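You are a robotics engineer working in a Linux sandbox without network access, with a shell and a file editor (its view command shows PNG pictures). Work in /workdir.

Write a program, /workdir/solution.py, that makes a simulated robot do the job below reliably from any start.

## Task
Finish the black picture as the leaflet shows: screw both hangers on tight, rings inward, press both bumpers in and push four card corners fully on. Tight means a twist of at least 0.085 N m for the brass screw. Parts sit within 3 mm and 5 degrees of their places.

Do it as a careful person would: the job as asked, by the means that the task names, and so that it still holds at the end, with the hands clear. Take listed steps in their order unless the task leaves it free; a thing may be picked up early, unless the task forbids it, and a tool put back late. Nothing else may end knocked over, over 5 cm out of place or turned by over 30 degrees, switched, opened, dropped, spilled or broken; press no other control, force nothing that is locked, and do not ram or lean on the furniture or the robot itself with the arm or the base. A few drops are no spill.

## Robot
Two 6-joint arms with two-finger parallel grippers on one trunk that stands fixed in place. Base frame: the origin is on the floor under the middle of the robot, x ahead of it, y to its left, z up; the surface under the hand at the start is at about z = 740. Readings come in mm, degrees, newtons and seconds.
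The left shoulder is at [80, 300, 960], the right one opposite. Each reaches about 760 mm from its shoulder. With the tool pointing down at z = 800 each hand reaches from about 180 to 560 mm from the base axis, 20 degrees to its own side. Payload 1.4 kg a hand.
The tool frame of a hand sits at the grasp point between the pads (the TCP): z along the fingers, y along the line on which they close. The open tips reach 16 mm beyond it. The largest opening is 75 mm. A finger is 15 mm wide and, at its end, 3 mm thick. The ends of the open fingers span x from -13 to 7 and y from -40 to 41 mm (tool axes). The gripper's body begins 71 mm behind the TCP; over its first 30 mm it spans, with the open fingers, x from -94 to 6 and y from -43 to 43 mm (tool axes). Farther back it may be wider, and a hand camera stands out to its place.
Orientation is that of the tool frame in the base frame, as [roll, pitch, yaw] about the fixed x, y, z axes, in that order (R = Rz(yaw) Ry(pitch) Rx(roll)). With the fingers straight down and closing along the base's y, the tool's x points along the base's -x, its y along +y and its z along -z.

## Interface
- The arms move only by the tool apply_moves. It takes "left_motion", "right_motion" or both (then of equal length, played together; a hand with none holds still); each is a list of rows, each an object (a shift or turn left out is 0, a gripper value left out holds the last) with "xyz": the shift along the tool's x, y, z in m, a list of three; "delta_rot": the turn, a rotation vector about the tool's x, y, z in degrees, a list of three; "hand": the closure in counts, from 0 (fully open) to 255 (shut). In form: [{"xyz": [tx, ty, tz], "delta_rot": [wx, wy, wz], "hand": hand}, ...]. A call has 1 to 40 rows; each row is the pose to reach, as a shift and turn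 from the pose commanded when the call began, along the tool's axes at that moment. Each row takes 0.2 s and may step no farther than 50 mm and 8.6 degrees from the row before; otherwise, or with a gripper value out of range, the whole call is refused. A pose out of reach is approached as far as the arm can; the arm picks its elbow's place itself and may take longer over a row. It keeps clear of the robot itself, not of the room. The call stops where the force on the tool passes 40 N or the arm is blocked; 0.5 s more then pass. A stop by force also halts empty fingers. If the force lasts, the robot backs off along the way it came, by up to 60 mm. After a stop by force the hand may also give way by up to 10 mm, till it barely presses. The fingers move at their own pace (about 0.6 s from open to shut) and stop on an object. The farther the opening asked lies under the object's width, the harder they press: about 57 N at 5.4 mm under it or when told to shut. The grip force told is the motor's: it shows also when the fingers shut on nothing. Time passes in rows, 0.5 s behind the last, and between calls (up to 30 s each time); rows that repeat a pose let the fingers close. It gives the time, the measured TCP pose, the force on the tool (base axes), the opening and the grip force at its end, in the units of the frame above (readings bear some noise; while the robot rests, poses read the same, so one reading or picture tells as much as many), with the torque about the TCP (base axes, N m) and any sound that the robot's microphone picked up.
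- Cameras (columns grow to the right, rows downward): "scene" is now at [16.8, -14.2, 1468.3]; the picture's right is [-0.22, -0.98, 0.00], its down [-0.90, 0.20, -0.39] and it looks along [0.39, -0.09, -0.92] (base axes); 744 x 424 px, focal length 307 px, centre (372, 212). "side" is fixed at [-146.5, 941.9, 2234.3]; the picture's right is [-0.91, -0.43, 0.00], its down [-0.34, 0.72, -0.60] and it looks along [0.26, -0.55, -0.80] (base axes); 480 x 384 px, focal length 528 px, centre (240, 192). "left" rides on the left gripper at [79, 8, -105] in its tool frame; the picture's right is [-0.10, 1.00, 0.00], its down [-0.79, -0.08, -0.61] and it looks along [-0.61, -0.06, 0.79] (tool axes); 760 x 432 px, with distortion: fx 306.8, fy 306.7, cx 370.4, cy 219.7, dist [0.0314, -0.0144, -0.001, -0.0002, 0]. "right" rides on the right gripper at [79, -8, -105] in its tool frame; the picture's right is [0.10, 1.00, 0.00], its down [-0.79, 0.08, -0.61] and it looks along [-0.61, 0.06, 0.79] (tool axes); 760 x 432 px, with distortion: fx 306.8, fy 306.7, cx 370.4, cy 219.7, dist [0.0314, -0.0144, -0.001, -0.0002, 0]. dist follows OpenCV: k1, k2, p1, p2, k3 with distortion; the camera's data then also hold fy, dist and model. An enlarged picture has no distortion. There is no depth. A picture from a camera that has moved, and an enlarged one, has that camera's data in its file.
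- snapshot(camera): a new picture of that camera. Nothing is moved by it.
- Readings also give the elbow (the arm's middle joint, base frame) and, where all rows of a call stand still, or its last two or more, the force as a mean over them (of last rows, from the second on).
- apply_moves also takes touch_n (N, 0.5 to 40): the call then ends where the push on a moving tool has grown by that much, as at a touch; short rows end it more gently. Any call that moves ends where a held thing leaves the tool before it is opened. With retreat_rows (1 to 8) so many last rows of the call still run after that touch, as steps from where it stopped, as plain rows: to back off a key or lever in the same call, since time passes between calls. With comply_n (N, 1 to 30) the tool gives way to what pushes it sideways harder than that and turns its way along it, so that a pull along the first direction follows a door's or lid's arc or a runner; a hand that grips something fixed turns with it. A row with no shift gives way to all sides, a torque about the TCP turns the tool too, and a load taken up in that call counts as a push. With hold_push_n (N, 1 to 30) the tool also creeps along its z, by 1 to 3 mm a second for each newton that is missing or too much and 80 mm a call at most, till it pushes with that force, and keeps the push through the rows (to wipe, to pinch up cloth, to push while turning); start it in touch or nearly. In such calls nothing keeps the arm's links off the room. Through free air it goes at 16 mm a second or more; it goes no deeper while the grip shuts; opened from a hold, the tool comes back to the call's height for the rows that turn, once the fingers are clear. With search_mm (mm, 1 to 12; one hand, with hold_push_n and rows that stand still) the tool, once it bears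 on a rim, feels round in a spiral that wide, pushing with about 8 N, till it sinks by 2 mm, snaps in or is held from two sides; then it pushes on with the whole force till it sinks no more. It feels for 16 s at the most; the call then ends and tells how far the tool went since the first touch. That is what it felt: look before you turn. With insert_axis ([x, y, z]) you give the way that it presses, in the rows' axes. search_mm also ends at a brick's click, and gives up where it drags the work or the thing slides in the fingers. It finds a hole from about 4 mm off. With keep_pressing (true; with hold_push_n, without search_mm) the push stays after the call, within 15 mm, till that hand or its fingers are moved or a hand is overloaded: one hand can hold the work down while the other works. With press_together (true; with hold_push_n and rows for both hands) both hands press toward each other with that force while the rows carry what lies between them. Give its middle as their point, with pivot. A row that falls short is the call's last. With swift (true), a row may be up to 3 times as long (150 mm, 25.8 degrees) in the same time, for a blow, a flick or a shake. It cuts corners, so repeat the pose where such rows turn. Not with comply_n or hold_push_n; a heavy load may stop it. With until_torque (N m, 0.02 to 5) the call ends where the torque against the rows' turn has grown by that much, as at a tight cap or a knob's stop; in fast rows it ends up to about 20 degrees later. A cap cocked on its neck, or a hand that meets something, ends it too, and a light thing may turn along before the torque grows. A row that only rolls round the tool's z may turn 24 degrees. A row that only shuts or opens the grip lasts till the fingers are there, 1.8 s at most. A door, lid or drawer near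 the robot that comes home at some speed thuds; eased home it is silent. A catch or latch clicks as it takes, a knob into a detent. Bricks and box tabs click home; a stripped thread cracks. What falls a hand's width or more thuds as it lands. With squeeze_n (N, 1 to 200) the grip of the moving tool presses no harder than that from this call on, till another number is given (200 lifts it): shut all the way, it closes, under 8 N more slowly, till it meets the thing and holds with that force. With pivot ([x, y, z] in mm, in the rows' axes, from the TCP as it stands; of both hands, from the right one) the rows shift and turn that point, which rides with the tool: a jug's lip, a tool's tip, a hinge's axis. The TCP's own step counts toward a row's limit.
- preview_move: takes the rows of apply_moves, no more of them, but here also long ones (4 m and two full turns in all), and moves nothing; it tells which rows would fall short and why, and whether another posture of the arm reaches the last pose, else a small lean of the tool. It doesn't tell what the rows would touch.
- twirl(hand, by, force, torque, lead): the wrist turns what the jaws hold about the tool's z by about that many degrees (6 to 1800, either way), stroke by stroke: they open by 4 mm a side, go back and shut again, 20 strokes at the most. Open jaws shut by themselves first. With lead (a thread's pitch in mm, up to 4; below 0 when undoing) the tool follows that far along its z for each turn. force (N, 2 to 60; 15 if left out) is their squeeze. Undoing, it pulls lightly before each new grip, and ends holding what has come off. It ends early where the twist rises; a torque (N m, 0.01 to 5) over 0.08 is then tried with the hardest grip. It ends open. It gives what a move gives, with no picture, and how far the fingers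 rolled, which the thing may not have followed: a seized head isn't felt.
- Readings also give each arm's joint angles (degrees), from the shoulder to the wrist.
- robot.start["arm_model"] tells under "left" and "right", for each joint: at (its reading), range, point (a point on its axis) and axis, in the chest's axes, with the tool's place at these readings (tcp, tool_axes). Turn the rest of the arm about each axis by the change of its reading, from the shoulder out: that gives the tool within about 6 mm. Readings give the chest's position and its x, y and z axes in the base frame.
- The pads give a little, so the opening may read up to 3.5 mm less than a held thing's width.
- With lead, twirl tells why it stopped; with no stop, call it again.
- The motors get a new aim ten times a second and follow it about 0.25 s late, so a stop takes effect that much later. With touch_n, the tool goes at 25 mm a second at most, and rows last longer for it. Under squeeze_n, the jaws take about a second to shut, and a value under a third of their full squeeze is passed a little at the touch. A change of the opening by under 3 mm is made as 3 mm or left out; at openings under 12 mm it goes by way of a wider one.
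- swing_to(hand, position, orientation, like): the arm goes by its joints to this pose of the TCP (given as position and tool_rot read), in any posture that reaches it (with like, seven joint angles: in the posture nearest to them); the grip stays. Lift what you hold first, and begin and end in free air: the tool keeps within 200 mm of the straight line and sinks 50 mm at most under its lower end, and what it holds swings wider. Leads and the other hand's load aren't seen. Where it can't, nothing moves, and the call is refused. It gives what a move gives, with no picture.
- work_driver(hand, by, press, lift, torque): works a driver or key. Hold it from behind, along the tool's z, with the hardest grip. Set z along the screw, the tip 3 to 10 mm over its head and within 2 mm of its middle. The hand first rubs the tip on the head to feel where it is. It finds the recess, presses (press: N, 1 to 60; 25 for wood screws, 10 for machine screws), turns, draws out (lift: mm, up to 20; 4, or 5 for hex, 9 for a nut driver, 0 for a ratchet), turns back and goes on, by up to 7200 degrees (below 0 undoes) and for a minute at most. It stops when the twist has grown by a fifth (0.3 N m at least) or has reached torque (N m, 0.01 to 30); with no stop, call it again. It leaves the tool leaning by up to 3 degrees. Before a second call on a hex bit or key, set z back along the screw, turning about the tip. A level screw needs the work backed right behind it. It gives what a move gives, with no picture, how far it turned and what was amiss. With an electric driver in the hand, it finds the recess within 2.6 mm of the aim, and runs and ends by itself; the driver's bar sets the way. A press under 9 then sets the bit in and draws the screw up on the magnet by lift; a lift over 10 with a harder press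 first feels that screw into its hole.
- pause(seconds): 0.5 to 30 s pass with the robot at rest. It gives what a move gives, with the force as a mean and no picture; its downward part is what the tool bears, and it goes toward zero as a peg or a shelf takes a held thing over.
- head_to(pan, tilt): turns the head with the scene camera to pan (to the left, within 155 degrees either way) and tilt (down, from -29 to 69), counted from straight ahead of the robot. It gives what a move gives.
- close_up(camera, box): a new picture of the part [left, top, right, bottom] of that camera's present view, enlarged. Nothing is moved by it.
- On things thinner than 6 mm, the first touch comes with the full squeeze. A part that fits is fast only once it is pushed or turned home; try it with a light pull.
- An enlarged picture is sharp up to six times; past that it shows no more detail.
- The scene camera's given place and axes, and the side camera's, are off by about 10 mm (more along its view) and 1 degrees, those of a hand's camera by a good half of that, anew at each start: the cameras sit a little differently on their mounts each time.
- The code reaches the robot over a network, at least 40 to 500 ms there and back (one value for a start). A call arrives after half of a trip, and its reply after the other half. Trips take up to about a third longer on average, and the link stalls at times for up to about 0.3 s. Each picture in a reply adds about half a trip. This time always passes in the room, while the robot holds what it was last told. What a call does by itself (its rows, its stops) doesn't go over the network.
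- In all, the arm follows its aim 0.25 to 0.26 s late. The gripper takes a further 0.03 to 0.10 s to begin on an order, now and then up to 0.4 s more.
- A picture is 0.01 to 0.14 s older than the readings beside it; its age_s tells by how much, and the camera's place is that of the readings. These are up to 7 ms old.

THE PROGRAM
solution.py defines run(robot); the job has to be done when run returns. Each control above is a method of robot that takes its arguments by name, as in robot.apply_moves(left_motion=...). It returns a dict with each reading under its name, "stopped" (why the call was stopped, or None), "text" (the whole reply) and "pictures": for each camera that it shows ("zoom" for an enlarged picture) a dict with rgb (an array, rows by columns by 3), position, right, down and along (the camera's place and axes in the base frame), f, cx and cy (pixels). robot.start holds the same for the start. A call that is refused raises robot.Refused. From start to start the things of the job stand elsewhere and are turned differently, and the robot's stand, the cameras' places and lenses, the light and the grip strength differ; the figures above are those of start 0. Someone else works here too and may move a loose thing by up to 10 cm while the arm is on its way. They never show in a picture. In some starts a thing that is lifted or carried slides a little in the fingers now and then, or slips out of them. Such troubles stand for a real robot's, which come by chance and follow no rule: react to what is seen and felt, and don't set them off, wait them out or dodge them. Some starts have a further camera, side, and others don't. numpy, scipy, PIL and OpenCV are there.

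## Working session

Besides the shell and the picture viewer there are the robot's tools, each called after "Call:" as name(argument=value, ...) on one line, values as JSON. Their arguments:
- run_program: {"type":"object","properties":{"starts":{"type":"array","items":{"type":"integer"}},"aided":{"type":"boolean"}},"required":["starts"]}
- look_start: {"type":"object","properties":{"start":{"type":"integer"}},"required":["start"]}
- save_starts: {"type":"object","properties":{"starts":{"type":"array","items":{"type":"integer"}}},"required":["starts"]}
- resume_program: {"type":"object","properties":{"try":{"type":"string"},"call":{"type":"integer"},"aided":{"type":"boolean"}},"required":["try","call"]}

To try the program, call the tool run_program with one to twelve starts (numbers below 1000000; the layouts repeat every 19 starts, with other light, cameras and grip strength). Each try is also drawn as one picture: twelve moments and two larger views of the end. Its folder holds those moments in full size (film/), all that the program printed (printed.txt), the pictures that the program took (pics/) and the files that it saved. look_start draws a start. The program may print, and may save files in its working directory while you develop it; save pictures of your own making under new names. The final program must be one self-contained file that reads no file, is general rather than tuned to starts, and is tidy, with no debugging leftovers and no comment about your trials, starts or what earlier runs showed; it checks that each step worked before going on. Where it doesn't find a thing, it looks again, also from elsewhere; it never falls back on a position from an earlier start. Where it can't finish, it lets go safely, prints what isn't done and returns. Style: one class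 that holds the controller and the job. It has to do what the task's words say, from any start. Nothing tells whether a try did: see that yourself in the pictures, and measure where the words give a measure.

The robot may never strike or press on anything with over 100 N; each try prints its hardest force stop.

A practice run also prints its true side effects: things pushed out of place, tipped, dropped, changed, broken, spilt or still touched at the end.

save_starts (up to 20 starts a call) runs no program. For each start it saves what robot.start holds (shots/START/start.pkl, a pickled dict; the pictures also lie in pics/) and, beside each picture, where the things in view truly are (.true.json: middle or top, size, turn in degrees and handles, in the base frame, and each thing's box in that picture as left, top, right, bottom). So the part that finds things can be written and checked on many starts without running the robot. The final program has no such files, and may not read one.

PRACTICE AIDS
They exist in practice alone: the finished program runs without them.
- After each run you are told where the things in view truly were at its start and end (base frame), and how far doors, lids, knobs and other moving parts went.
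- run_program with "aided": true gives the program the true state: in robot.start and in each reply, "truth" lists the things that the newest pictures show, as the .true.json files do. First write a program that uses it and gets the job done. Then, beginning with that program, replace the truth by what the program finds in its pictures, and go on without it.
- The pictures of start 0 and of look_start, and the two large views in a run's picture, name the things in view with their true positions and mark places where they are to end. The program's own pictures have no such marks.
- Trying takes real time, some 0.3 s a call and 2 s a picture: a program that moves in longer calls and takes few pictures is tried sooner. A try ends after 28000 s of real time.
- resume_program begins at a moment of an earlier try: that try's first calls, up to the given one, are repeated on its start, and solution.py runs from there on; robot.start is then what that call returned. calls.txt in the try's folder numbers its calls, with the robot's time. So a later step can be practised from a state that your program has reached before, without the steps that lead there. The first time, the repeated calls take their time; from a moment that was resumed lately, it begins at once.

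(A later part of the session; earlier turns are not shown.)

Call:
run_program(starts=[171,173,174,176,177,179,180,182,184,185,187,189], aided=true)

```text
start 171: the program ran to its end; ended at 1377 s after 714 calls; force stops 0; side effects: none; picture: runs/056_start171/film.png
truly, at the start (base frame, mm): corner protector middle [275.0, 308.0, 754.0], turned 175.0 degrees; corner protector middle [267.0, 208.0, 754.0], turned 175.0 degrees; corner protector middle [382.0, 199.0, 754.0], turned 175.0 degrees; corner protector middle [391.0, 298.0, 754.0], turned 175.0 degrees; strap hanger middle [227.0, -336.0, 762.0], turned 23.0 degrees; strap hanger middle [274.0, -434.0, 762.0], turned 14.0 degrees; brass screw middle [311.0, -306.0, 759.0], turned 37.0 degrees; wall bumper middle [441.0, -325.0, 759.0], turned -62.0 degrees; brass screw middle [408.0, -333.0, 759.0], turned 83.0 degrees; wall bumper middle [249.0, -518.0, 748.0], turned -101.0 degrees; electric cross screwdriver middle [430.0, -410.0, 910.0], turned -90.0 degrees; way bar (green end pushed in: it drives in; red: o middle [425.0, -410.0, 859.0], slid to 5.0 (shut -5.0, open 5.0); black picture frame middle [350.0, -66.0, 813.0], turned -90.0 degrees; corner board middle [329.0, 253.0, 745.0], turned -95.0 degrees; electric cross screwdriver shaft middle [430.0, -411.0, 806.0], turned to -0.0 degrees (shut 0.0, open 360.0); picture cradle middle [350.0, -66.0, 777.0], turned -90.0 degrees
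truly, at the end (base frame, mm): corner protector middle [452.0, 9.0, 813.0], turned 180.0 degrees; corner protector middle [249.0, -141.0, 813.0], turned 0.0 degrees; corner protector middle [250.0, 10.0, 813.0], turned -90.0 degrees; corner protector middle [451.0, -143.0, 813.0], turned 90.0 degrees; strap hanger middle [385.0, -142.0, 835.0], turned 89.0 degrees; strap hanger middle [386.0, 10.0, 835.0], turned -89.0 degrees; brass screw middle [386.0, 19.0, 821.0], turned 35.0 degrees; wall bumper middle [240.0, -95.0, 826.0], turned -173.0 degrees; brass screw middle [385.0, -151.0, 821.0], turned -168.0 degrees; wall bumper middle [241.0, -35.0, 826.0], turned 86.0 degrees; electric cross screwdriver middle [431.0, -414.0, 910.0], turned -90.0 degrees; way bar (green end pushed in: it drives in; red: o middle [426.0, -413.0, 859.0], slid to 5.0 (shut -5.0, open 5.0); hanger board middle [345.0, -381.0, 748.0], turned -90.0 degrees; electric cross screwdriver shaft middle [430.0, -411.0, 806.0], turned to -4524.4 degrees (shut 0.0, open 360.0); corner board middle [329.0, 253.0, 745.0], turned -95.0 degrees; tool block middle [430.0, -411.0, 786.0], turned -90.0 degrees
truly, parts that move: way bar (green end pushed in: it drives in; red: o slides from -5 (shut) to 5 (open) mm: 5 at the start, 5 to 5 on the way, 5 at the end; electric cross screwdriver shaft turns from 0 (shut) to 360 (open) degrees: -0 at the start, -4524.7 to -0 on the way, -4524.4 at the end

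start 173: the program ran to its end; ended at 2684 s after 1198 calls; force stops 0; side effects: none; picture: runs/056_start173/film.png
truly, at the start (base frame, mm): corner protector middle [499.0, 293.0, 754.0], turned -179.0 degrees; corner protector middle [500.0, 193.0, 754.0], turned -179.0 degrees; corner protector middle [616.0, 194.0, 754.0], turned -179.0 degrees; corner protector middle [615.0, 294.0, 754.0], turned -179.0 degrees; strap hanger middle [380.0, -379.0, 751.0], turned 19.0 degrees; strap hanger middle [447.0, -436.0, 762.0], turned -5.0 degrees; brass screw middle [570.0, -290.0, 759.0], turned -49.0 degrees; wall bumper middle [555.0, -379.0, 759.0], turned 170.0 degrees; wall bumper middle [465.0, -298.0, 759.0], turned 70.0 degrees; corner board middle [557.0, 243.0, 745.0], turned -89.0 degrees; electric cross screwdriver middle [615.0, -417.0, 910.0], turned -91.0 degrees; hanger board middle [531.0, -387.0, 748.0], turned -91.0 degrees; way bar (green end pushed in: it drives in; red: o middle [610.0, -417.0, 859.0], slid to 5.0 (shut -5.0, open 5.0)
truly, at the end (base frame, mm): corner protector middle [616.0, 8.0, 813.0], turned 180.0 degrees; corner protector middle [414.0, 8.0, 813.0], turned 0.0 degrees; corner protector middle [616.0, -144.0, 813.0], turned 90.0 degrees; corner protector middle [676.0, -164.0, 766.0], turned 52.0 degrees; strap hanger middle [550.0, -143.0, 835.0], turned 90.0 degrees; strap hanger middle [549.0, 7.0, 835.0], turned -91.0 degrees; brass screw middle [550.0, 17.0, 821.0], turned -14.0 degrees; wall bumper middle [405.0, -38.0, 826.0], turned 65.0 degrees; brass screw middle [550.0, -153.0, 821.0], turned -161.0 degrees; wall bumper middle [405.0, -98.0, 826.0], turned 160.0 degrees
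truly, parts that move: way bar (green end pushed in: it drives in; red: o slides from -5 (shut) to 5 (open) mm: 5 at the start, 5 to 5 on the way, 5 at the end; electric cross screwdriver shaft turns from 0 (shut) to 360 (open) degrees: -0 at the start, -4436.1 to -0 on the way, -4436.1 at the end

start 174: the program ran to its end; ended at 1579 s after 834 calls; force stops 0; side effects: none; picture: runs/056_start174/film.png
truly, at the start (base frame, mm): corner protector middle [482.0, 405.0, 754.0], turned -178.0 degrees; corner protector middle [485.0, 305.0, 754.0], turned -178.0 degrees; corner protector middle [601.0, 309.0, 754.0], turned -178.0 degrees; corner protector middle [598.0, 409.0, 754.0], turned -178.0 degrees; strap hanger middle [392.0, -227.0, 751.0], turned 1.0 degrees; strap hanger middle [486.0, -323.0, 762.0], turned 127.0 degrees; brass screw middle [455.0, -203.0, 759.0], turned 160.0 degrees; wall bumper middle [406.0, -262.0, 748.0], turned 9.0 degrees; brass screw middle [412.0, -302.0, 748.0], turned 65.0 degrees; wall bumper middle [441.0, -419.0, 748.0], turned -169.0 degrees; corner board middle [541.0, 357.0, 745.0], turned -88.0 degrees; electric cross screwdriver middle [630.0, -310.0, 910.0], turned -90.0 degrees; hanger board middle [545.0, -281.0, 748.0], turned -90.0 degrees
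truly, at the end (base frame, mm): corner protector middle [611.0, 108.0, 813.0], turned -91.0 degrees; corner protector middle [408.0, -42.0, 813.0], turned 89.0 degrees; corner protector middle [409.0, 110.0, 813.0], turned -1.0 degrees; corner protector middle [610.0, -44.0, 813.0], turned 179.0 degrees; strap hanger middle [544.0, -43.0, 835.0], turned 90.0 degrees; strap hanger middle [544.0, 108.0, 835.0], turned -93.0 degrees; brass screw middle [545.0, 118.0, 821.0], turned 95.0 degrees; wall bumper middle [399.0, 4.0, 826.0], turned 48.0 degrees; brass screw middle [544.0, -52.0, 821.0], turned 39.0 degrees; wall bumper middle [400.0, 64.0, 826.0], turned -137.0 degrees
truly, parts that move: electric cross screwdriver shaft turns from 0 (shut) to 360 (open) degrees: -0 at the start, -4407.4 to -0 on the way, -4407.4 at the end; way bar (green end pushed in: it drives in; red: o slides from -5 (shut) to 5 (open) mm: 5 at the start, 5 to 5 on the way, 5 at the end

start 176: the program ran to its end; ended at 1374 s after 888 calls; force stops 0; side effects: none; picture: runs/056_start176/film.png
truly, at the start (base frame, mm): corner protector middle [498.0, 294.0, 754.0], turned 177.0 degrees; corner protector middle [493.0, 195.0, 754.0], turned 177.0 degrees; corner protector middle [609.0, 189.0, 754.0], turned 177.0 degrees; corner protector middle [614.0, 289.0, 754.0], turned 177.0 degrees; strap hanger middle [385.0, -353.0, 751.0], turned 156.0 degrees; strap hanger middle [480.0, -432.0, 762.0], turned -90.0 degrees; brass screw middle [572.0, -299.0, 759.0], turned -37.0 degrees; wall bumper middle [445.0, -346.0, 759.0], turned -121.0 degrees; brass screw middle [498.0, -364.0, 759.0], turned -97.0 degrees; wall bumper middle [453.0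, -477.0, 759.0], turned -49.0 degrees; corner board middle [554.0, 242.0, 745.0], turned -93.0 degrees; electric cross screwdriver middle [639.0, -426.0, 910.0], turned -90.0 degrees; hanger board middle [555.0, -397.0, 748.0], turned -90.0 degrees; way bar (green end pushed in: it drives in; red: o middle [635.0, -427.0, 859.0], slid to 5.0 (shut -5.0, open 5.0)
truly, at the end (base frame, mm): corner protector middle [611.0, -141.0, 813.0], turned 179.0 degrees; corner protector middle [410.0, -139.0, 813.0], turned -1.0 degrees; corner protector middle [411.0, 12.0, 813.0], turned -1.0 degrees; corner protector middle [613.0, 10.0, 813.0], turned -91.0 degrees; strap hanger middle [545.0, -140.0, 835.0], turned 89.0 degrees; strap hanger middle [547.0, 10.0, 835.0], turned -91.0 degrees; brass screw middle [547.0, 20.0, 821.0], turned -33.0 degrees; wall bumper middle [401.0, -33.0, 826.0], turned 7.0 degrees; brass screw middle [545.0, -150.0, 821.0], turned -73.0 degrees; wall bumper middle [401.0, -93.0, 826.0], turned -27.0 degrees
truly, parts that move: way bar (green end pushed in: it drives in; red: o slides from -5 (shut) to 5 (open) mm: 5 at the start, 5 to 5 on the way, 5 at the end; electric cross screwdriver shaft turns from 0 (shut) to 360 (open) degrees: 0 at the start, -4509.7 to 0 on the way, -4509.7 at the end

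start 177: the program ran to its end; ended at 1836 s after 942 calls; force stops 0; side effects: none; picture: runs/056_start177/film.png
truly, at the start (base frame, mm): corner protector middle [301.0, 246.0, 754.0], turned -179.0 degrees; corner protector middle [303.0, 146.0, 754.0], turned -179.0 degrees; corner protector middle [419.0, 149.0, 754.0], turned -179.0 degrees; corner protector middle [416.0, 249.0, 754.0], turned -179.0 degrees; strap hanger middle [254.0, -409.0, 762.0], turned 90.0 degrees; strap hanger middle [193.0, -391.0, 751.0], turned -180.0 degrees; brass screw middle [347.0, -548.0, 748.0], turned 61.0 degrees; wall bumper middle [202.0, -462.0, 748.0], turned -49.0 degrees; brass screw middle [368.0, -375.0, 759.0], turned 164.0 degrees; wall bumper middle [397.0, -343.0, 759.0], turned -171.0 degrees; electric cross screwdriver middle [430.0, -460.0, 910.0], turned -90.0 degrees; way bar (green end pushed in: it drives in; red: o middle [425.0, -460.0, 859.0], slid to 5.0 (shut -5.0, open 5.0); electric cross screwdriver shaft middle [430.0, -461.0, 806.0], turned to -0.0 degrees (shut 0.0, open 360.0); hanger board middle [345.0, -431.0, 748.0], turned -90.0 degrees; tool block middle [430.0, -461.0, 786.0], turned -90.0 degrees; corner board middle [360.0, 197.0, 745.0], turned -89.0 degrees
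truly, at the end (base frame, mm): corner protector middle [251.0, -38.0, 813.0], turned -91.0 degrees; corner protector middle [248.0, -190.0, 813.0], turned -1.0 degrees; corner protector middle [449.0, -194.0, 813.0], turned 89.0 degrees; corner protector middle [452.0, -42.0, 813.0], turned 179.0 degrees; strap hanger middle [386.0, -41.0, 835.0], turned -90.0 degrees; strap hanger middle [383.0, -192.0, 835.0], turned 88.0 degrees; brass screw middle [383.0, -202.0, 821.0], turned 173.0 degrees; brass screw middle [386.0, -32.0, 821.0], turned 163.0 degrees; wall bumper middle [240.0, -84.0, 826.0], turned -124.0 degrees; black picture frame middle [350.0, -116.0, 813.0], turned -91.0 degrees; picture cradle middle [350.0, -116.0, 777.0], turned -90.0 degrees; corner board middle [360.0, 197.0, 745.0], turned -89.0 degrees; electric cross screwdriver middle [428.0, -459.0, 910.0], turned -91.0 degrees; hanger board middle [345.0, -431.0, 748.0], turned -90.0 degrees; way bar (green end pushed in: it drives in; red: o middle [424.0, -460.0, 859.0], slid to 5.0 (shut -5.0, open 5.0)
truly, parts that move: way bar (green end pushed in: it drives in; red: o slides from -5 (shut) to 5 (open) mm: 5 at the start, 5 to 5 on the way, 5 at the end; electric cross screwdriver shaft turns from 0 (shut) to 360 (open) degrees: -0 at the start, -4486.5 to -0 on the way, -4486.5 at the end
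EXC

start 179: the program ran to its end; ended at 1495 s after 781 calls; force stops 0; side effects: none; picture: runs/056_start179/film.png
truly, at the start (base frame, mm): corner protector middle [373.0, 185.0, 754.0], turned -175.0 degrees; corner protector middle [381.0, 86.0, 754.0], turned -175.0 degrees; corner protector middle [497.0, 95.0, 754.0], turned -175.0 degrees; corner protector middle [489.0, 195.0, 754.0], turned -175.0 degrees; strap hanger middle [407.0, -506.0, 762.0], turned -89.0 degrees; strap hanger middle [323.0, -533.0, 762.0], turned 88.0 degrees; brass screw middle [541.0, -400.0, 759.0], turned 52.0 degrees; wall bumper middle [469.0, -516.0, 759.0], turned -103.0 degrees; brass screw middle [302.0, -425.0, 748.0], turned 78.0 degrees; wall bumper middle [569.0, -406.0, 759.0], turned -101.0 degrees; corner board middle [435.0, 140.0, 745.0], turned -85.0 degrees; electric cross screwdriver middle [530.0, -510.0, 910.0], turned -90.0 degrees; way bar (green end pushed in: it drives in; red: o middle [525.0, -510.0, 859.0], slid to 5.0 (shut -5.0, open 5.0); hanger board middle [445.0, -481.0, 748.0], turned -90.0 degrees; electric cross screwdriver shaft middle [530.0, -511.0, 806.0], turned to -0.0 degrees (shut 0.0, open 360.0); tool block middle [530.0, -511.0, 786.0], turned -90.0 degrees
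truly, at the end (base frame, mm): corner protector middle [350.0, -89.0, 813.0], turned -91.0 degrees; corner protector middle [552.0, -92.0, 813.0], turned 179.0 degrees; corner protector middle [550.0, -243.0, 813.0], turned 179.0 degrees; corner protector middle [348.0, -241.0, 813.0], turned -1.0 degrees; strap hanger middle [487.0, -92.0, 835.0], turned -90.0 degrees; strap hanger middle [484.0, -242.0, 835.0], turned 89.0 degrees; brass screw middle [486.0, -82.0, 821.0], turned 88.0 degrees; wall bumper middle [341.0, -135.0, 826.0], turned 136.0 degrees; brass screw middle [484.0, -252.0, 821.0], turned -64.0 degrees; wall bumper middle [340.0, -195.0, 826.0], turned 115.0 degrees; electric cross screwdriver middle [527.0, -512.0, 910.0], turned -90.0 degrees; hanger board middle [445.0, -481.0, 748.0], turned -90.0 degrees
truly, parts that move: way bar (green end pushed in: it drives in; red: o slides from -5 (shut) to 5 (open) mm: 5 at the start, 5 to 5 on the way, 5 at the end; electric cross screwdriver shaft turns from 0 (shut) to 360 (open) degrees: -0 at the start, -4493.1 to -0 on the way, -4493 at the end

start 180: the program ran to its end; ended at 1267 s after 720 calls; force stops 0; side effects: none; picture: runs/056_start180/film.png
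truly, at the start (base frame, mm): corner protector middle [458.0, 307.0, 754.0], turned 173.0 degrees; corner protector middle [446.0, 208.0, 754.0], turned 173.0 degrees; corner protector middle [561.0, 194.0, 754.0], turned 173.0 degrees; corner protector middle [573.0, 293.0, 754.0], turned 173.0 degrees; strap hanger middle [444.0, -359.0, 762.0], turned -37.0 degrees; strap hanger middle [427.0, -434.0, 762.0], turned -56.0 degrees; brass screw middle [596.0, -284.0, 759.0], turned 158.0 degrees; wall bumper middle [603.0, -333.0, 759.0], turned 106.0 degrees; brass screw middle [389.0, -341.0, 759.0], turned 162.0 degrees; wall bumper middle [387.0, -304.0, 759.0], turned -77.0 degrees; electric cross screwdriver middle [573.0, -418.0, 910.0], turned -91.0 degrees; black picture frame middle [500.0, -66.0, 813.0], turned -90.0 degrees; corner board middle [510.0, 251.0, 745.0], turned -97.0 degrees; way bar (green end pushed in: it drives in; red: o middle [568.0, -418.0, 859.0], slid to 5.0 (shut -5.0, open 5.0); hanger board middle [489.0, -388.0, 748.0], turned -91.0 degrees; picture cradle middle [500.0, -66.0, 777.0], turned -90.0 degrees
truly, at the end (base frame, mm): corner protector middle [588.0, -140.0, 813.0], turned 91.0 degrees; corner protector middle [386.0, -142.0, 813.0], turned 0.0 degrees; corner protector middle [385.0, 10.0, 813.0], turned 1.0 degrees; corner protector middle [586.0, 11.0, 813.0], turned -180.0 degrees; strap hanger middle [522.0, -140.0, 835.0], turned 91.0 degrees; strap hanger middle [521.0, 11.0, 835.0], turned -89.0 degrees; brass screw middle [522.0, -150.0, 821.0], turned 174.0 degrees; wall bumper middle [377.0, -96.0, 826.0], turned -43.0 degrees; brass screw middle [521.0, 20.0, 821.0], turned 168.0 degrees;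 wall bumper middle [376.0, -36.0, 826.0], turned -38.0 degrees; hanger board middle [489.0, -388.0, 748.0], turned -91.0 degrees; electric cross screwdriver middle [573.0, -416.0, 910.0], turned -90.0 degrees
truly, parts that move: way bar (green end pushed in: it drives in; red: o slides from -5 (shut) to 5 (open) mm: 5 at the start, 5 to 5 on the way, 5 at the end; electric cross screwdriver shaft turns from 0 (shut) to 360 (open) degrees: -0 at the start, -4490.5 to -0 on the way, -4490.5 at the end

start 182: the program ran to its end; ended at 1423 s after 776 calls; force stops 0; side effects: none; picture: runs/056_start182/film.png
truly, at the start (base frame, mm): corner protector middle [345.0, 296.0, 754.0], turned -177.0 degrees; corner protector middle [351.0, 197.0, 754.0], turned -177.0 degrees; corner protector middle [466.0, 203.0, 754.0], turned -177.0 degrees; corner protector middle [461.0, 303.0, 754.0], turned -177.0 degrees; strap hanger middle [246.0, -437.0, 751.0], turned 1.0 degrees; strap hanger middle [340.0, -392.0, 762.0], turned 107.0 degrees; brass screw middle [440.0, -496.0, 759.0], turned -157.0 degrees; wall bumper middle [283.0, -327.0, 759.0], turned 4.0 degrees; brass screw middle [274.0, -375.0, 759.0], turned 72.0 degrees; wall bumper middle [302.0, -278.0, 759.0], turned 47.0 degrees; electric cross screwdriver middle [476.0, -422.0, 910.0], turned -92.0 degrees; way bar (green end pushed in: it drives in; red: o middle [472.0, -422.0, 859.0], slid to 5.0 (shut -5.0, open 5.0); corner board middle [406.0, 250.0, 745.0], turned -87.0 degrees; black picture frame middle [400.0, -66.0, 813.0], turned -90.0 degrees; hanger board middle [393.0, -390.0, 748.0], turned -92.0 degrees; tool block middle [477.0, -423.0, 786.0],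 turned -92.0 degrees
truly, at the end (base frame, mm): corner protector middle [297.0, -140.0, 813.0], turned -1.0 degrees; corner protector middle [301.0, 12.0, 813.0], turned -91.0 degrees; corner protector middle [499.0, -145.0, 813.0], turned 89.0 degrees; corner protector middle [503.0, 7.0, 813.0], turned 179.0 degrees; strap hanger middle [434.0, -142.0, 835.0], turned 88.0 degrees; strap hanger middle [437.0, 8.0, 835.0], turned -92.0 degrees; brass screw middle [433.0, -152.0, 821.0], turned 157.0 degrees; wall bumper middle [289.0, -94.0, 826.0], turned 7.0 degrees; brass screw middle [437.0, 18.0, 821.0], turned 28.0 degrees; wall bumper middle [291.0, -34.0, 826.0], turned 66.0 degrees; electric cross screwdriver middle [477.0, -424.0, 910.0], turned -91.0 degrees; way bar (green end pushed in: it drives in; red: o middle [472.0, -424.0, 859.0], slid to 5.0 (shut -5.0, open 5.0); hanger board middle [393.0, -390.0, 748.0], turned -92.0 degrees; electric cross screwdriver shaft middle [477.0, -423.0, 806.0], turned to -4579.2 degrees (shut 0.0, open 360.0); tool block middle [477.0, -423.0, 786.0], turned -92.0 degrees; corner board middle [406.0, 250.0, 745.0], turned -87.0 degrees
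truly, parts that move: way bar (green end pushed in: it drives in; red: o slides from -5 (shut) to 5 (open) mm: 5 at the start, 5 to 5 on the way, 5 at the end; electric cross screwdriver shaft turns from 0 (shut) to 360 (open) degrees: -0 at the start, -4579.2 to 0.1 on the way, -4579.2 at the end

start 184: the program ran to its end; ended at 1063 s after 709 calls; force stops 0; side effects: none; picture: runs/056_start184/film.png
truly, at the start (base frame, mm): corner protector middle [327.0, 182.0, 754.0], turned -175.0 degrees; corner protector middle [336.0, 82.0, 754.0], turned -175.0 degrees; corner protector middle [451.0, 93.0, 754.0], turned -175.0 degrees; corner protector middle [442.0, 192.0, 754.0], turned -175.0 degrees; strap hanger middle [318.0, -468.0, 762.0], turned 34.0 degrees; strap hanger middle [513.0, -421.0, 762.0], turned -16.0 degrees; brass screw middle [292.0, -417.0, 759.0], turned -151.0 degrees; wall bumper middle [260.0, -451.0, 748.0], turned 76.0 degrees; wall bumper middle [335.0, -366.0, 748.0], turned 67.0 degrees; black picture frame middle [400.0, -166.0, 813.0], turned -90.0 degrees; picture cradle middle [400.0, -166.0, 777.0], turned -90.0 degrees; corner board middle [389.0, 137.0, 745.0], turned -85.0 degrees; electric cross screwdriver middle [487.0, -509.0, 910.0], turned -88.0 degrees; way bar (green end pushed in: it drives in; red: o middle [482.0, -509.0, 859.0], slid to 5.0 (shut -5.0, open 5.0); hanger board middle [401.0, -482.0, 748.0], turned -88.0 degrees; tool block middle [487.0, -510.0, 786.0], turned -88.0 degrees
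truly, at the end (base frame, mm): corner protector middle [298.0, -241.0, 813.0], turned -1.0 degrees; corner protector middle [499.0, -245.0, 813.0], turned 89.0 degrees; corner protector middle [502.0, -93.0, 813.0], turned 179.0 degrees; corner protector middle [300.0, -90.0, 813.0], turned -91.0 degrees; strap hanger middle [436.0, -93.0, 835.0], turned -92.0 degrees; strap hanger middle [433.0, -244.0, 835.0], turned 90.0 degrees; brass screw middle [436.0, -83.0, 821.0], turned -64.0 degrees; wall bumper middle [289.0, -195.0, 826.0], turned 122.0 degrees; brass screw middle [433.0, -253.0, 821.0], turned -159.0 degrees; wall bumper middle [290.0, -135.0, 826.0], turned 126.0 degrees; electric cross screwdriver middle [485.0, -510.0, 910.0], turned -90.0 degrees; hanger board middle [401.0, -482.0, 748.0], turned -88.0 degrees; electric cross screwdriver shaft middle [487.0, -510.0, 806.0], turned to -4496.4 degrees (shut 0.0, open 360.0); black picture frame middle [400.0, -167.0, 813.0], turned -91.0 degrees; tool block middle [487.0, -510.0, 786.0], turned -88.0 degrees; picture cradle middle [399.0, -168.0, 777.0], turned -91.0 degrees
truly, parts that move: way bar (green end pushed in: it drives in; red: o slides from -5 (shut) to 5 (open) mm: 5 at the start, 5 to 5 on the way, 5 at the end; electric cross screwdriver shaft turns from 0 (shut) to 360 (open) degrees: -0 at the start, -4496.4 to -0 on the way, -4496.4 at the end

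start 185: the program ran to its end; ended at 1047 s after 654 calls; force stops 0; side effects: none; picture: runs/056_start185/film.png
truly, at the start (base frame, mm): corner protector middle [359.0, 337.0, 754.0], turned -177.0 degrees; corner protector middle [364.0, 237.0, 754.0], turned -177.0 degrees; corner protector middle [480.0, 243.0, 754.0], turned -177.0 degrees; corner protector middle [475.0, 343.0, 754.0], turned -177.0 degrees; strap hanger middle [323.0, -346.0, 762.0], turned -15.0 degrees; strap hanger middle [377.0, -356.0, 762.0], turned -176.0 degrees; wall bumper middle [480.0, -346.0, 759.0], turned -104.0 degrees; wall bumper middle [433.0, -258.0, 759.0], turned -103.0 degrees; electric cross screwdriver middle [539.0, -376.0, 910.0], turned -91.0 degrees; corner board middle [420.0, 290.0, 745.0], turned -87.0 degrees; way bar (green end pushed in: it drives in; red: o middle [534.0, -376.0, 859.0], slid to 5.0 (shut -5.0, open 5.0); hanger board middle [455.0, -346.0, 748.0], turned -91.0 degrees; electric cross screwdriver shaft middle [539.0, -377.0, 806.0], turned to -0.0 degrees (shut 0.0, open 360.0); tool block middle [539.0, -377.0, 786.0], turned -91.0 degrees
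truly, at the end (base frame, mm): corner protector middle [551.0, -93.0, 813.0], turned 180.0 degrees; corner protector middle [349.0, -92.0, 813.0], turned 90.0 degrees; corner protector middle [350.0, 60.0, 813.0], turned 0.0 degrees; corner protector middle [551.0, 59.0, 813.0], turned -90.0 degrees; strap hanger middle [485.0, -92.0, 835.0], turned 90.0 degrees; strap hanger middle [486.0, 59.0, 835.0], turned -91.0 degrees; brass screw middle [485.0, 68.0, 821.0], turned -135.0 degrees; wall bumper middle [340.0, 14.0, 826.0], turned 152.0 degrees; brass screw middle [485.0, -102.0, 821.0], turned -111.0 degrees; wall bumper middle [340.0, -46.0, 826.0], turned -160.0 degrees; electric cross screwdriver middle [539.0, -377.0, 910.0], turned -90.0 degrees; hanger board middle [455.0, -346.0, 748.0], turned -91.0 degrees; corner board middle [420.0, 290.0, 745.0], turned -87.0 degrees; way bar (green end pushed in: it drives in; red: o middle [534.0, -377.0, 860.0], slid to 5.0 (shut -5.0, open 5.0); electric cross screwdriver shaft middle [538.0, -377.0, 806.0], turned to -4490.6 degrees (shut 0.0, open 360.0)
truly, parts that move: way bar (green end pushed in: it drives in; red: o slides from -5 (shut) to 5 (open) mm: 5 at the start, 5 to 5 on the way, 5 at the end; electric cross screwdriver shaft turns from 0 (shut) to 360 (open) degrees: -0 at the start, -4490.8 to -0 on the way, -4490.6 at the end

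start 187: the program ran to its end; ended at 1427 s after 758 calls; force stops 0; side effects: none; picture: runs/056_start187/film.png
truly, at the start (base frame, mm): corner protector middle [317.0, 339.0, 754.0], turned -178.0 degrees; corner protector middle [321.0, 239.0, 754.0], turned -178.0 degrees; corner protector middle [437.0, 244.0, 754.0], turned -178.0 degrees; corner protector middle [433.0, 344.0, 754.0], turned -178.0 degrees; strap hanger middle [336.0, -332.0, 762.0], turned -147.0 degrees; strap hanger middle [239.0, -348.0, 751.0], turned -80.0 degrees; brass screw middle [276.0, -263.0, 759.0], turned -114.0 degrees; wall bumper middle [273.0, -300.0, 759.0], turned 82.0 degrees; brass screw middle [281.0, -332.0, 759.0], turned 164.0 degrees; wall bumper middle [340.0, -197.0, 748.0], turned -4.0 degrees; black picture frame middle [400.0, -16.0, 813.0], turned -90.0 degrees; electric cross screwdriver middle [480.0, -360.0, 910.0], turned -90.0 degrees; picture cradle middle [400.0, -16.0, 777.0], turned -90.0 degrees; way bar (green end pushed in: it drives in; red: o middle [475.0, -360.0, 859.0], slid to 5.0 (shut -5.0, open 5.0); hanger board middle [395.0, -331.0, 748.0], turned -90.0 degrees; electric cross screwdriver shaft middle [480.0, -360.0, 806.0], turned to -0.0 degrees (shut 0.0, open 360.0)
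truly, at the end (base frame, mm): corner protector middle [299.0, -91.0, 813.0], turned 90.0 degrees; corner protector middle [299.0, 60.0, 813.0], turned -90.0 degrees; corner protector middle [501.0, -91.0, 813.0], turned 180.0 degrees; corner protector middle [501.0, 60.0, 813.0], turned -90.0 degrees; strap hanger middle [436.0, 60.0, 835.0], turned -90.0 degrees; strap hanger middle [436.0, -91.0, 835.0], turned 89.0 degrees; wall bumper middle [290.0, 15.0, 826.0], turned 80.0 degrees; brass screw middle [435.0, -101.0, 821.0], turned -81.0 degrees; wall bumper middle [290.0, -45.0, 826.0], turned 113.0 degrees; electric cross screwdriver middle [479.0, -362.0, 910.0], turned -90.0 degrees; way bar (green end pushed in: it drives in; red: o middle [474.0, -362.0, 859.0], slid to 5.0 (shut -5.0, open 5.0); hanger board middle [395.0, -331.0, 748.0], turned -90.0 degrees; corner board middle [377.0, 291.0, 745.0], turned -88.0 degrees; electric cross screwdriver shaft middle [479.0, -361.0, 806.0], turned to -4438.3 degrees (shut 0.0, open 360.0); tool block middle [478.0, -361.0, 786.0], turned -90.0 degrees
truly, parts that move: way bar (green end pushed in: it drives in; red: o slides from -5 (shut) to 5 (open) mm: 5 at the start, 5 to 5 on the way, 5 at the end; electric cross screwdriver shaft turns from 0 (shut) to 360 (open) degrees: -0 at the start, -4438.3 to -0 on the way, -4438.3 at the end

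start 189: the program ran to its end; ended at 1241 s after 774 calls; force stops 0; side effects: none; picture: runs/056_start189/film.png
truly, at the start (base frame, mm): corner protector middle [287.0, 284.0, 754.0], turned 180.0 degrees; corner protector middle [286.0, 184.0, 754.0], turned 180.0 degrees; corner protector middle [402.0, 183.0, 754.0], turned 180.0 degrees; corner protector middle [403.0, 283.0, 754.0], turned 180.0 degrees; strap hanger middle [298.0, -334.0, 762.0], turned 71.0 degrees; strap hanger middle [200.0, -422.0, 751.0], turned 135.0 degrees; brass screw middle [293.0, -262.0, 748.0], turned -116.0 degrees; wall bumper middle [216.0, -364.0, 759.0], turned -85.0 degrees; brass screw middle [371.0, -352.0, 759.0], turned 44.0 degrees; wall bumper middle [204.0, -306.0, 747.0], turned -90.0 degrees; electric cross screwdriver middle [430.0, -410.0, 910.0], turned -90.0 degrees; way bar (green end pushed in: it drives in; red: o middle [425.0, -410.0, 859.0], slid to 5.0 (shut -5.0, open 5.0); corner board middle [344.0, 233.0, 745.0], turned -90.0 degrees; electric cross screwdriver shaft middle [430.0, -411.0, 806.0], turned to -0.0 degrees (shut 0.0, open 360.0); black picture frame middle [350.0, -66.0, 813.0], turned -90.0 degrees; hanger board middle [345.0, -381.0, 748.0], turned -90.0 degrees
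truly, at the end (base frame, mm): corner protector middle [450.0, -143.0, 813.0], turned 89.0 degrees; corner protector middle [249.0, -141.0, 813.0], turned -1.0 degrees; corner protector middle [250.0, 11.0, 813.0], turned -91.0 degrees; corner protector middle [452.0, 9.0, 813.0], turned 179.0 degrees; strap hanger middle [386.0, 9.0, 835.0], turned -91.0 degrees; strap hanger middle [384.0, -142.0, 835.0], turned 90.0 degrees; brass screw middle [386.0, 19.0, 821.0], turned -179.0 degrees; wall bumper middle [241.0, -35.0, 826.0], turned -155.0 degrees; brass screw middle [384.0, -151.0, 821.0], turned -180.0 degrees; wall bumper middle [240.0, -95.0, 826.0], turned 141.0 degrees; electric cross screwdriver middle [429.0, -409.0, 910.0], turned -90.0 degrees; way bar (green end pushed in: it drives in; red: o middle [424.0, -410.0, 859.0], slid to 5.0 (shut -5.0, open 5.0); hanger board middle [345.0, -381.0, 748.0], turned -90.0 degrees; electric cross screwdriver shaft middle [430.0, -411.0, 806.0], turned to -4438.2 degrees (shut 0.0, open 360.0); tool block middle [430.0, -411.0, 786.0], turned -90.0 degrees; corner board middle [344.0, 233.0, 745.0], turned -90.0 degrees
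truly, parts that move: way bar (green end pushed in: it drives in; red: o slides from -5 (shut) to 5 (open) mm: 5 at the start, 5 to 5 on the way, 5 at the end; electric cross screwdriver shaft turns from 0 (shut) to 360 (open) degrees: -0 at the start, -4438.2 to -0 on the way, -4438.2 at the end
```

```bash
cd /workdir; cp -r src /tmp/src_056; ./ov 056 2>&1 | cut -c1-170 | head -120
```

```text
--- runs/056_start171
469:The picture is finished.
491:wall 2518.378666162491 cpu 138.369631193 views 279
   FINAL left screw [-0. 0. -9.45 0. 0. 0. ] 0	 TRUE [ 1. 1. -10.] yaw 35.0 tilt 0
   FINAL right screw [ 0. -0. -9.45 0. 0. 0. ] 0	 TRUE [ 0. 1. -10.] yaw -168.0 tilt 0
--- runs/056_start173
461:upper right corner: the corner has come off
526:lower right corner: the corner is not where it was
536:lower right corner: the corner is not where it was
547:lower right corner: the corner is not where it was
556:lower right corner: the fingers cannot get there
563:lower right corner: there is no free way
569:lower right corner: there is no free way
592:lower right corner: the fingers cannot get there
597:lower right corner: the fingers cannot get there
604:lower right corner: the corner is not where it was
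612:lower right corner: the corner is not where it was
623:lower right corner: no corner is found
639:lower right corner: the fingers cannot get there
661:Not done: lower right corner
683:wall 4518.123450994492 cpu 717.512368286 views 484
   FINAL left screw [-0. -0. -9.45 0. 0. -0. ] 0	 TRUE [ 0. -1. -10.] yaw -14.0 tilt 0
   FINAL right screw [-0. -0. -9.45 0. 0. -0. ] 0	 TRUE [ 0. -1. -10.] yaw -161.0 tilt 0
   FINAL lower right corner [262. -20.21 -44.17 -29.38 -86.51 -30.39] 12	 TRUE [ -0.25 150.75 0. ] yaw 0.0 tilt 180
--- runs/056_start174
513:The picture is finished.
535:wall 2812.5512812137604 cpu 147.82723209 views 305
   FINAL left hanger [-0.68 -0.19 -0.01 0.09 0.09 -2.99] 0	 TRUE [ 0. 0. -0.3] yaw -93.0 tilt 0
   FINAL left screw [-0. -0. -9.45 0. 0. -0. ] 0	 TRUE [ 1. 0. -10.] yaw 95.0 tilt 0
   FINAL right screw [-0. 0. -9.45 0. 0. -0. ] 0	 TRUE [ 0. 0. -10.] yaw 39.0 tilt 0
--- runs/056_start176
397:upper left corner: the corner does not come to lie as needed
527:The picture is finished.
549:wall 2590.0435791015625 cpu 161.486940758 views 317
   FINAL left screw [-0. 0. -9.45 0. 0. -0. ] 0	 TRUE [ 1. 0. -10.] yaw -33.0 tilt 0
   FINAL right screw [-0. 0. -9.45 0. 0. -0. ] 0	 TRUE [ -1. 0. -10.] yaw -73.0 tilt 0
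--- runs/056_start177
120:right screw: no hanger is found
324:right bumper: the bumper is not where it was
336:right bumper: the bumper is not where it was
348:right bumper: the bumper is not where it was
360:right bumper: the bumper is not where it was
372:right bumper: the bumper is not where it was
384:right bumper: the bumper is not where it was
465:lower left corner: the corner does not go on
542:right bumper: the bumper is not where it was
555:right bumper: the bumper is not where it was
576:right bumper: the bumper is not where it was
588:right bumper: the bumper is not where it was
601:right bumper: the bumper is not where it was
615:right bumper: no bumper is found
653:    raise RuntimeError(trouble)
654:RuntimeError: no bumper is found
660:    try: experiment(spy)
663:    try: job.run()
672:    if job.troubles>=MAXT: raise KeyError('too many troubles')
674:KeyError: 'too many troubles'
675:wall 3434.4640140533447 cpu 461.067728051 views 432
   FINAL left screw [ 0. -0. -9.45 0. 0. 0. ] 0	 TRUE [ -0.47 -0.38 -10. ] yaw 163.0 tilt 0
   FINAL right screw [ 0. 0. -9.45 0. 0. 0. ] 1	 TRUE [ -0.5 -0.41 -10. ] yaw 173.0 tilt 0
   FINAL right bumper None 11	 TRUE [-0.54 60.08 0.2 ] yaw -124.0 tilt 0
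--- runs/056_start179
383:right bumper: the bumper's stem does not go in
554:The picture is finished.
576:wall 2709.665386199951 cpu 89.209140422 views 334
   FINAL left screw [ 0. 0. -9.45 0. 0. 0. ] 0	 TRUE [ 1. 0. -10.] yaw 88.0 tilt 0
   FINAL right screw [ 0. 0. -9.45 0. 0. 0. ] 0	 TRUE [ -1. 0. -10.] yaw -64.0 tilt 0
--- runs/056_start180
449:The picture is finished.
471:wall 2256.578203678131 cpu 77.056746658 views 265
   FINAL left screw [ 0. 0. -9.45 0. 0. 0. ] 0	 TRUE [ 1.5 0.38 -10. ] yaw 168.0 tilt 0
   FINAL right screw [ 0. 0. -9.45 0. 0. 0. ] 0	 TRUE [ -0.47 0.38 -10. ] yaw 174.0 tilt 0
--- runs/056_start182
97:right screw: the load has left the hand
305:right bumper: the bumper is not where it was
482:The picture is finished.
504:wall 2549.455488681793 cpu 147.149406022 views 298
   FINAL left screw [ 0. 0. -9.45 0. 0. 0. ] 0	 TRUE [ 0.53 -0.37 -10. ] yaw 28.0 tilt 0
   FINAL right screw [ 0. -0. -9.45 0. 0. 0. ] 1	 TRUE [ -0.5 -0.41 -10. ] yaw 157.0 tilt 0
--- runs/056_start184
506:The picture is finished.
528:wall 2123.311849832535 cpu 94.785920529 views 307
   FINAL left screw [ 0. 0. -9.45 0. 0. -0. ] 0	 TRUE [ -0.47 -0.38 -10. ] yaw -64.0 tilt 0
   FINAL right screw [ 0. -0. -9.45 0. 0. -0. ] 0	 TRUE [ -0.5 -0.41 -10. ] yaw -159.0 tilt 0
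--- runs/056_start185
439:The picture is finished.
461:wall 2029.922963142395 cpu 79.740876111 views 260
   FINAL left screw [-0. -0. -9.45 0. 0. -0. ] 0	 TRUE [ 0. 0. -10.] yaw -135.0 tilt 0
   FINAL right screw [ 0. -0. -9.45 0. 0. -0. ] 0	 TRUE [ 0. 0. -10.] yaw -111.0 tilt 0
--- runs/056_start187
303:right bumper: the bumper is not where it was
488:The picture is finished.
510:wall 2607.545032978058 cpu 167.898287993 views 297
   FINAL left screw [-0. 0. -9.45 0. 0. 0. ] 0	 TRUE [ 0. 0. -10.] yaw -180.0 tilt 0
   FINAL right screw [-0. -0. -9.45 0. 0. 0. ] 0	 TRUE [ 0. 0. -10.] yaw -81.0 tilt 0
--- runs/056_start189
489:The picture is finished.
511:wall 2366.0425374507904 cpu 150.896567172 views 303
   FINAL left screw [-0. 0. -9.45 0. 0. -0. ] 0	 TRUE [ 1. 1. -10.] yaw -179.0 tilt 0
   FINAL right screw [-0. 0. -9.45 0. 0. -0. ] 0	 TRUE [ -1. 1. -10.] yaw -180.0 tilt 0
```

```bash
cd /workdir && ./lg 056_start177 305 392 all | cut -c1-200; sed -n 1,25p runs/056_start177/out.txt | cut -c1-200
```

```text
gauge [-0.2 -0.6 -0.2]
picture [-0.2 0.7 -0.6 0.1 0 -0.1] 0.83 0.45 v 197
swoop [0.5 -0.4 3.1] # 410
picture [-0.3 0.5 -0.3 0 0 0] 0.84 0.43 v 198
swoop [0.5 -0.2 3.8] # 412
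picture [-0.2 0.5 -0.1 0.1 0 0] 0.83 0.43 v 199
swoop [0 -0.4 -4] # 414
held [0.1 -0.1 0 -0.3 0.4 0.1] 0.63 0.63 0.74 13.8 v 200
picture [0 0.3 0.1 0 -0.1 0] 0.83 0.41 v 201
tried [-0.1 -0.3 -4.2] [-0.4 -0.8 -3.2] TRUE [0.5 -0.9 2.2] yaw -124.0 tilt 1
press left bumper right 45.0 0.0 # 419 710.6
picture [-0.1 0.1 -0.2 0.1 0.1 -0.1] 0.83 0.55 v 202
see left bumper [0.1 -0.1 -0.2 1.4 -0.7 0.1] 0.69 1.0 v 203
OFFSET left bumper [0.1 -0.1 1.8 1.4 -0.7 0] TRUE [-0.5 -0.9 1.2] yaw -124.0 tilt 0
>> #429 heard: snap
320:STEP fit_bumper right bumper # 431 725.2
321:move right bumper left 15 210.0 0.53 relay # 431 725.2
first right bumper [3.4 0.4 -0.4 -0.5 0.1 -0.1] 0.7 v 204
see right bumper [-1.3 -1.3 0.1 0 0 2.2] 0.28 1.0 v 205
right bumper: the bumper is not where it was
track [-0.1 0 0 0 0 0] 0.92 0.81 tilt 0.44 v 206
review left hanger [0.2 0 0 0 0 0.2] 0.74 0.79 v 207
review right hanger [-0.1 0 0 0.1 0 0.3] 0.68 0.77 v 208
SEAT upper left corner [0.6 0.6 0 1] False v 209 TRUE [-36.4 190.4 -59] yaw -179.0 tilt 90
examine [400.1 -111.1 831.4] [('bumper', np.float64(-1.0), np.float64(0.74)), ('bumper', np.float64(-1.0), np.float64(0.45)), ('bumper', np.float64(-1.0), np.float64(0.74)), ('bumper', np.fl
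332:STEP fit_bumper right bumper # 444 762.5
333:move right bumper right 15 140.0 0.54 relay # 444 762.5
first right bumper [0 -1.2 -0.6 0.2 0 0] 0.51 v 212
see right bumper [2 -4.1 -2.2 -0.2 0 1] 0.21 1.0 v 213
right bumper: the bumper is not where it was
track [0 0 0 0 0 0] 0.92 0.81 tilt 0.44 v 214
review left hanger [-0.1 0 0 0 0 0.7] 0.74 0.78 v 215
review right hanger [0 0 0 0 0 0] 0.69 0.77 v 216
SEAT upper right corner [0.6 0.6 0.1 1] False v 217 TRUE [-36.4 341.9 -59] yaw -179.0 tilt 90
examine [397.7 -114.1 831.2] [('bumper', np.float64(-1.0), np.float64(0.75)), ('bumper', np.float64(-1.0), np.float64(0.75)), ('bumper', np.float64(-1.0), np.float64(0.75)), ('bumper', np.fl
344:STEP fit_bumper right bumper # 456 796.3
345:move right bumper right 15 210.0 0.39 relay # 456 796.3
first right bumper [1.1 -2.8 -0.2 -0.3 -0.1 0.1] 0.72 v 220
see right bumper [-2.4 3.4 -0.2 0 0 -0.1] 0.28 1.0 v 221
right bumper: the bumper is not where it was
track [0 0 0 0 0 0] 0.92 0.81 tilt 0.44 v 222
review left hanger [0.1 0 0 0 0 -0.9] 0.73 0.79 v 223
review right hanger [0 0 0 0 0 0] 0.7 0.77 v 224
SEAT upper right corner [0.6 0.6 0.1 1] False v 225 TRUE [-36.4 341.9 -59] yaw -179.0 tilt 90
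examine [398.9 -116 831.6] [('bumper', np.float64(0.73), np.float64(0.48)), ('bumper', np.float64(-1.0), np.float64(0.47)), ('bumper', np.float64(0.73), np.float64(0.48)), ('bumper', np.floa
356:STEP fit_bumper right bumper # 468 824.9
357:move right bumper left 15 210.0 0.31 relay # 468 824.9
first right bumper [2.3 1.6 -0.4 -0.3 0.3 0.5] 0.7 v 228
see right bumper [-1.3 3.1 -0.1 0.1 0 0.2] 0.24 1.0 v 229
right bumper: the bumper is not where it was
track [0 0 0 0 0 0] 0.92 0.81 tilt 0.44 v 230
review left hanger [0 0 0 0 0 0.3] 0.76 0.78 v 231
review right hanger [0 0 0 0 0 0] 0.7 0.77 v 232
SEAT upper left corner [0.6 0.6 0.1 1] False v 233 TRUE [-36.4 190.4 -59] yaw -179.0 tilt 90
examine [400 -111.2 831.4] [('bumper', np.float64(-1.0), np.float64(0.74)), ('bumper', np.float64(-1.0), np.float64(0.46)), ('bumper', np.float64(-1.0), np.float64(0.75)), ('bumper', np.floa
368:STEP fit_bumper right bumper # 481 861.4
369:move right bumper left 15 210.0 0.36 relay # 481 861.4
first right bumper [2.2 0.9 -0.3 -0.1 0 0.6] 0.69 v 236
see right bumper [-1.7 -1.4 0.1 0 0 -0.3] 0.31 1.0 v 237
right bumper: the bumper is not where it was
track [0 0 0 0 0 0] 0.92 0.81 tilt 0.44 v 238
review left hanger [0 0 0 0 0 -0.4] 0.74 0.79 v 239
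review right hanger [0 0 0 0 0 0] 0.7 0.77 v 240
SEAT upper left corner [0.6 0.6 0 1] False v 241 TRUE [-36.4 190.4 -59] yaw -179.0 tilt 90
examine [400.1 -110.8 831.5] [('bumper', np.float64(-1.0), np.float64(0.75)), ('bumper', np.float64(-1.0), np.float64(0.45)), ('bumper', np.float64(-1.0), np.float64(0.74)), ('bumper', np.fl
380:STEP fit_bumper right bumper # 494 899.0
381:move right bumper left 15 210.0 0.5 relay # 494 899.0
first right bumper [2.7 1.5 -0.4 -0.2 0.1 0.5] 0.7 v 244
see right bumper [-1.9 -1.6 0.1 0 0 1.2] 0.28 1.0 v 245
right bumper: the bumper is not where it was
track [0 0 0 0 0 0] 0.92 0.81 tilt 0.44 v 246
review left hanger [0 0 0 0 0 0.4] 0.76 0.78 v 247
review right hanger [0 0 0 0 0 0] 0.69 0.77 v 248
SEAT upper left corner [0.6 0.6 0 1] False v 249 TRUE [-36.4 190.4 -59] yaw -179.0 tilt 90
examine [400.6 -110.5 831.4] [('bumper', np.float64(-1.0), np.float64(0.75)), ('bumper', np.float64(-1.0), np.float64(0.44)), ('bumper', np.float64(-1.0), np.float64(0.75)), ('bumper', np.fl
392:STEP fit_corner upper left corner # 507 935.1
   board 0.76 0.79 750.9 [ 0.75 -1.97 -0.05  0.08 -0.02  0.  ]
   board 0.87 1.0 750.9 [-0.61  0.72 -0.07 -0.02 -0.02  1.41]
   spot screw [ 336.67 -542.68  739.92] 1.0 0.61 v 5
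   spot screw [ 359.82 -370.29  750.86] 1.0 0.76 v 5
   spot hanger [ 245.   -412.64  751.14] 1.0 0.67 v 5
   spot bumper [ 388.92 -338.58  750.89] 1.0 0.76 v 5
   spot hanger [ 245.23 -412.96  751.04] 1.0 0.7 v 5
   spot hanger [ 245.32 -413.01  750.9 ] 1.0 0.71 v 5
   spot bumper [ 396.85 -110.52  839.5 ] -1.0 0.68 v 14
   spot corner [297.52 250.56 751.37] 1.0 0.76 v 15
   spot corner [297.75 150.79 751.31] 1.0 0.72 v 15
   spot corner [415.02 252.05 751.55] 1.0 0.83 v 15
   spot corner [416.15 152.18 751.5 ] 1.0 0.82 v 15
   spot corner [300.78 150.96 750.8 ] 1.0 0.83 v 15
   spot corner [416.76 152.34 750.77] 1.0 0.84 v 15
   spot corner [415.51 252.29 750.84] 1.0 0.85 v 15
   spot corner [299.56 250.79 750.87] 1.0 0.84 v 15
   spot corner [297.49 150.8  751.2 ] 1.0 0.71 v 15
== checkpoint  call 46 t=140.1
STEP draw_picture cradle # 46 140.1
STEP mount_hanger left screw # 48 145.5
move left hanger right 21.6 -5.0 1.1  # 48 145.5
   first left hanger [-0.54 -1.38  0.54  0.19 -0.3  -0.45] 0.78 v 31
   see left hanger [-0.93  0.69  0.82  0.7   0.44 -0.79] 0.68 1.0 v 32
   see left hanger [-0.87  0.15  1.29  0.42  0.12 -0.42] 0.7 1.0 v 33
```

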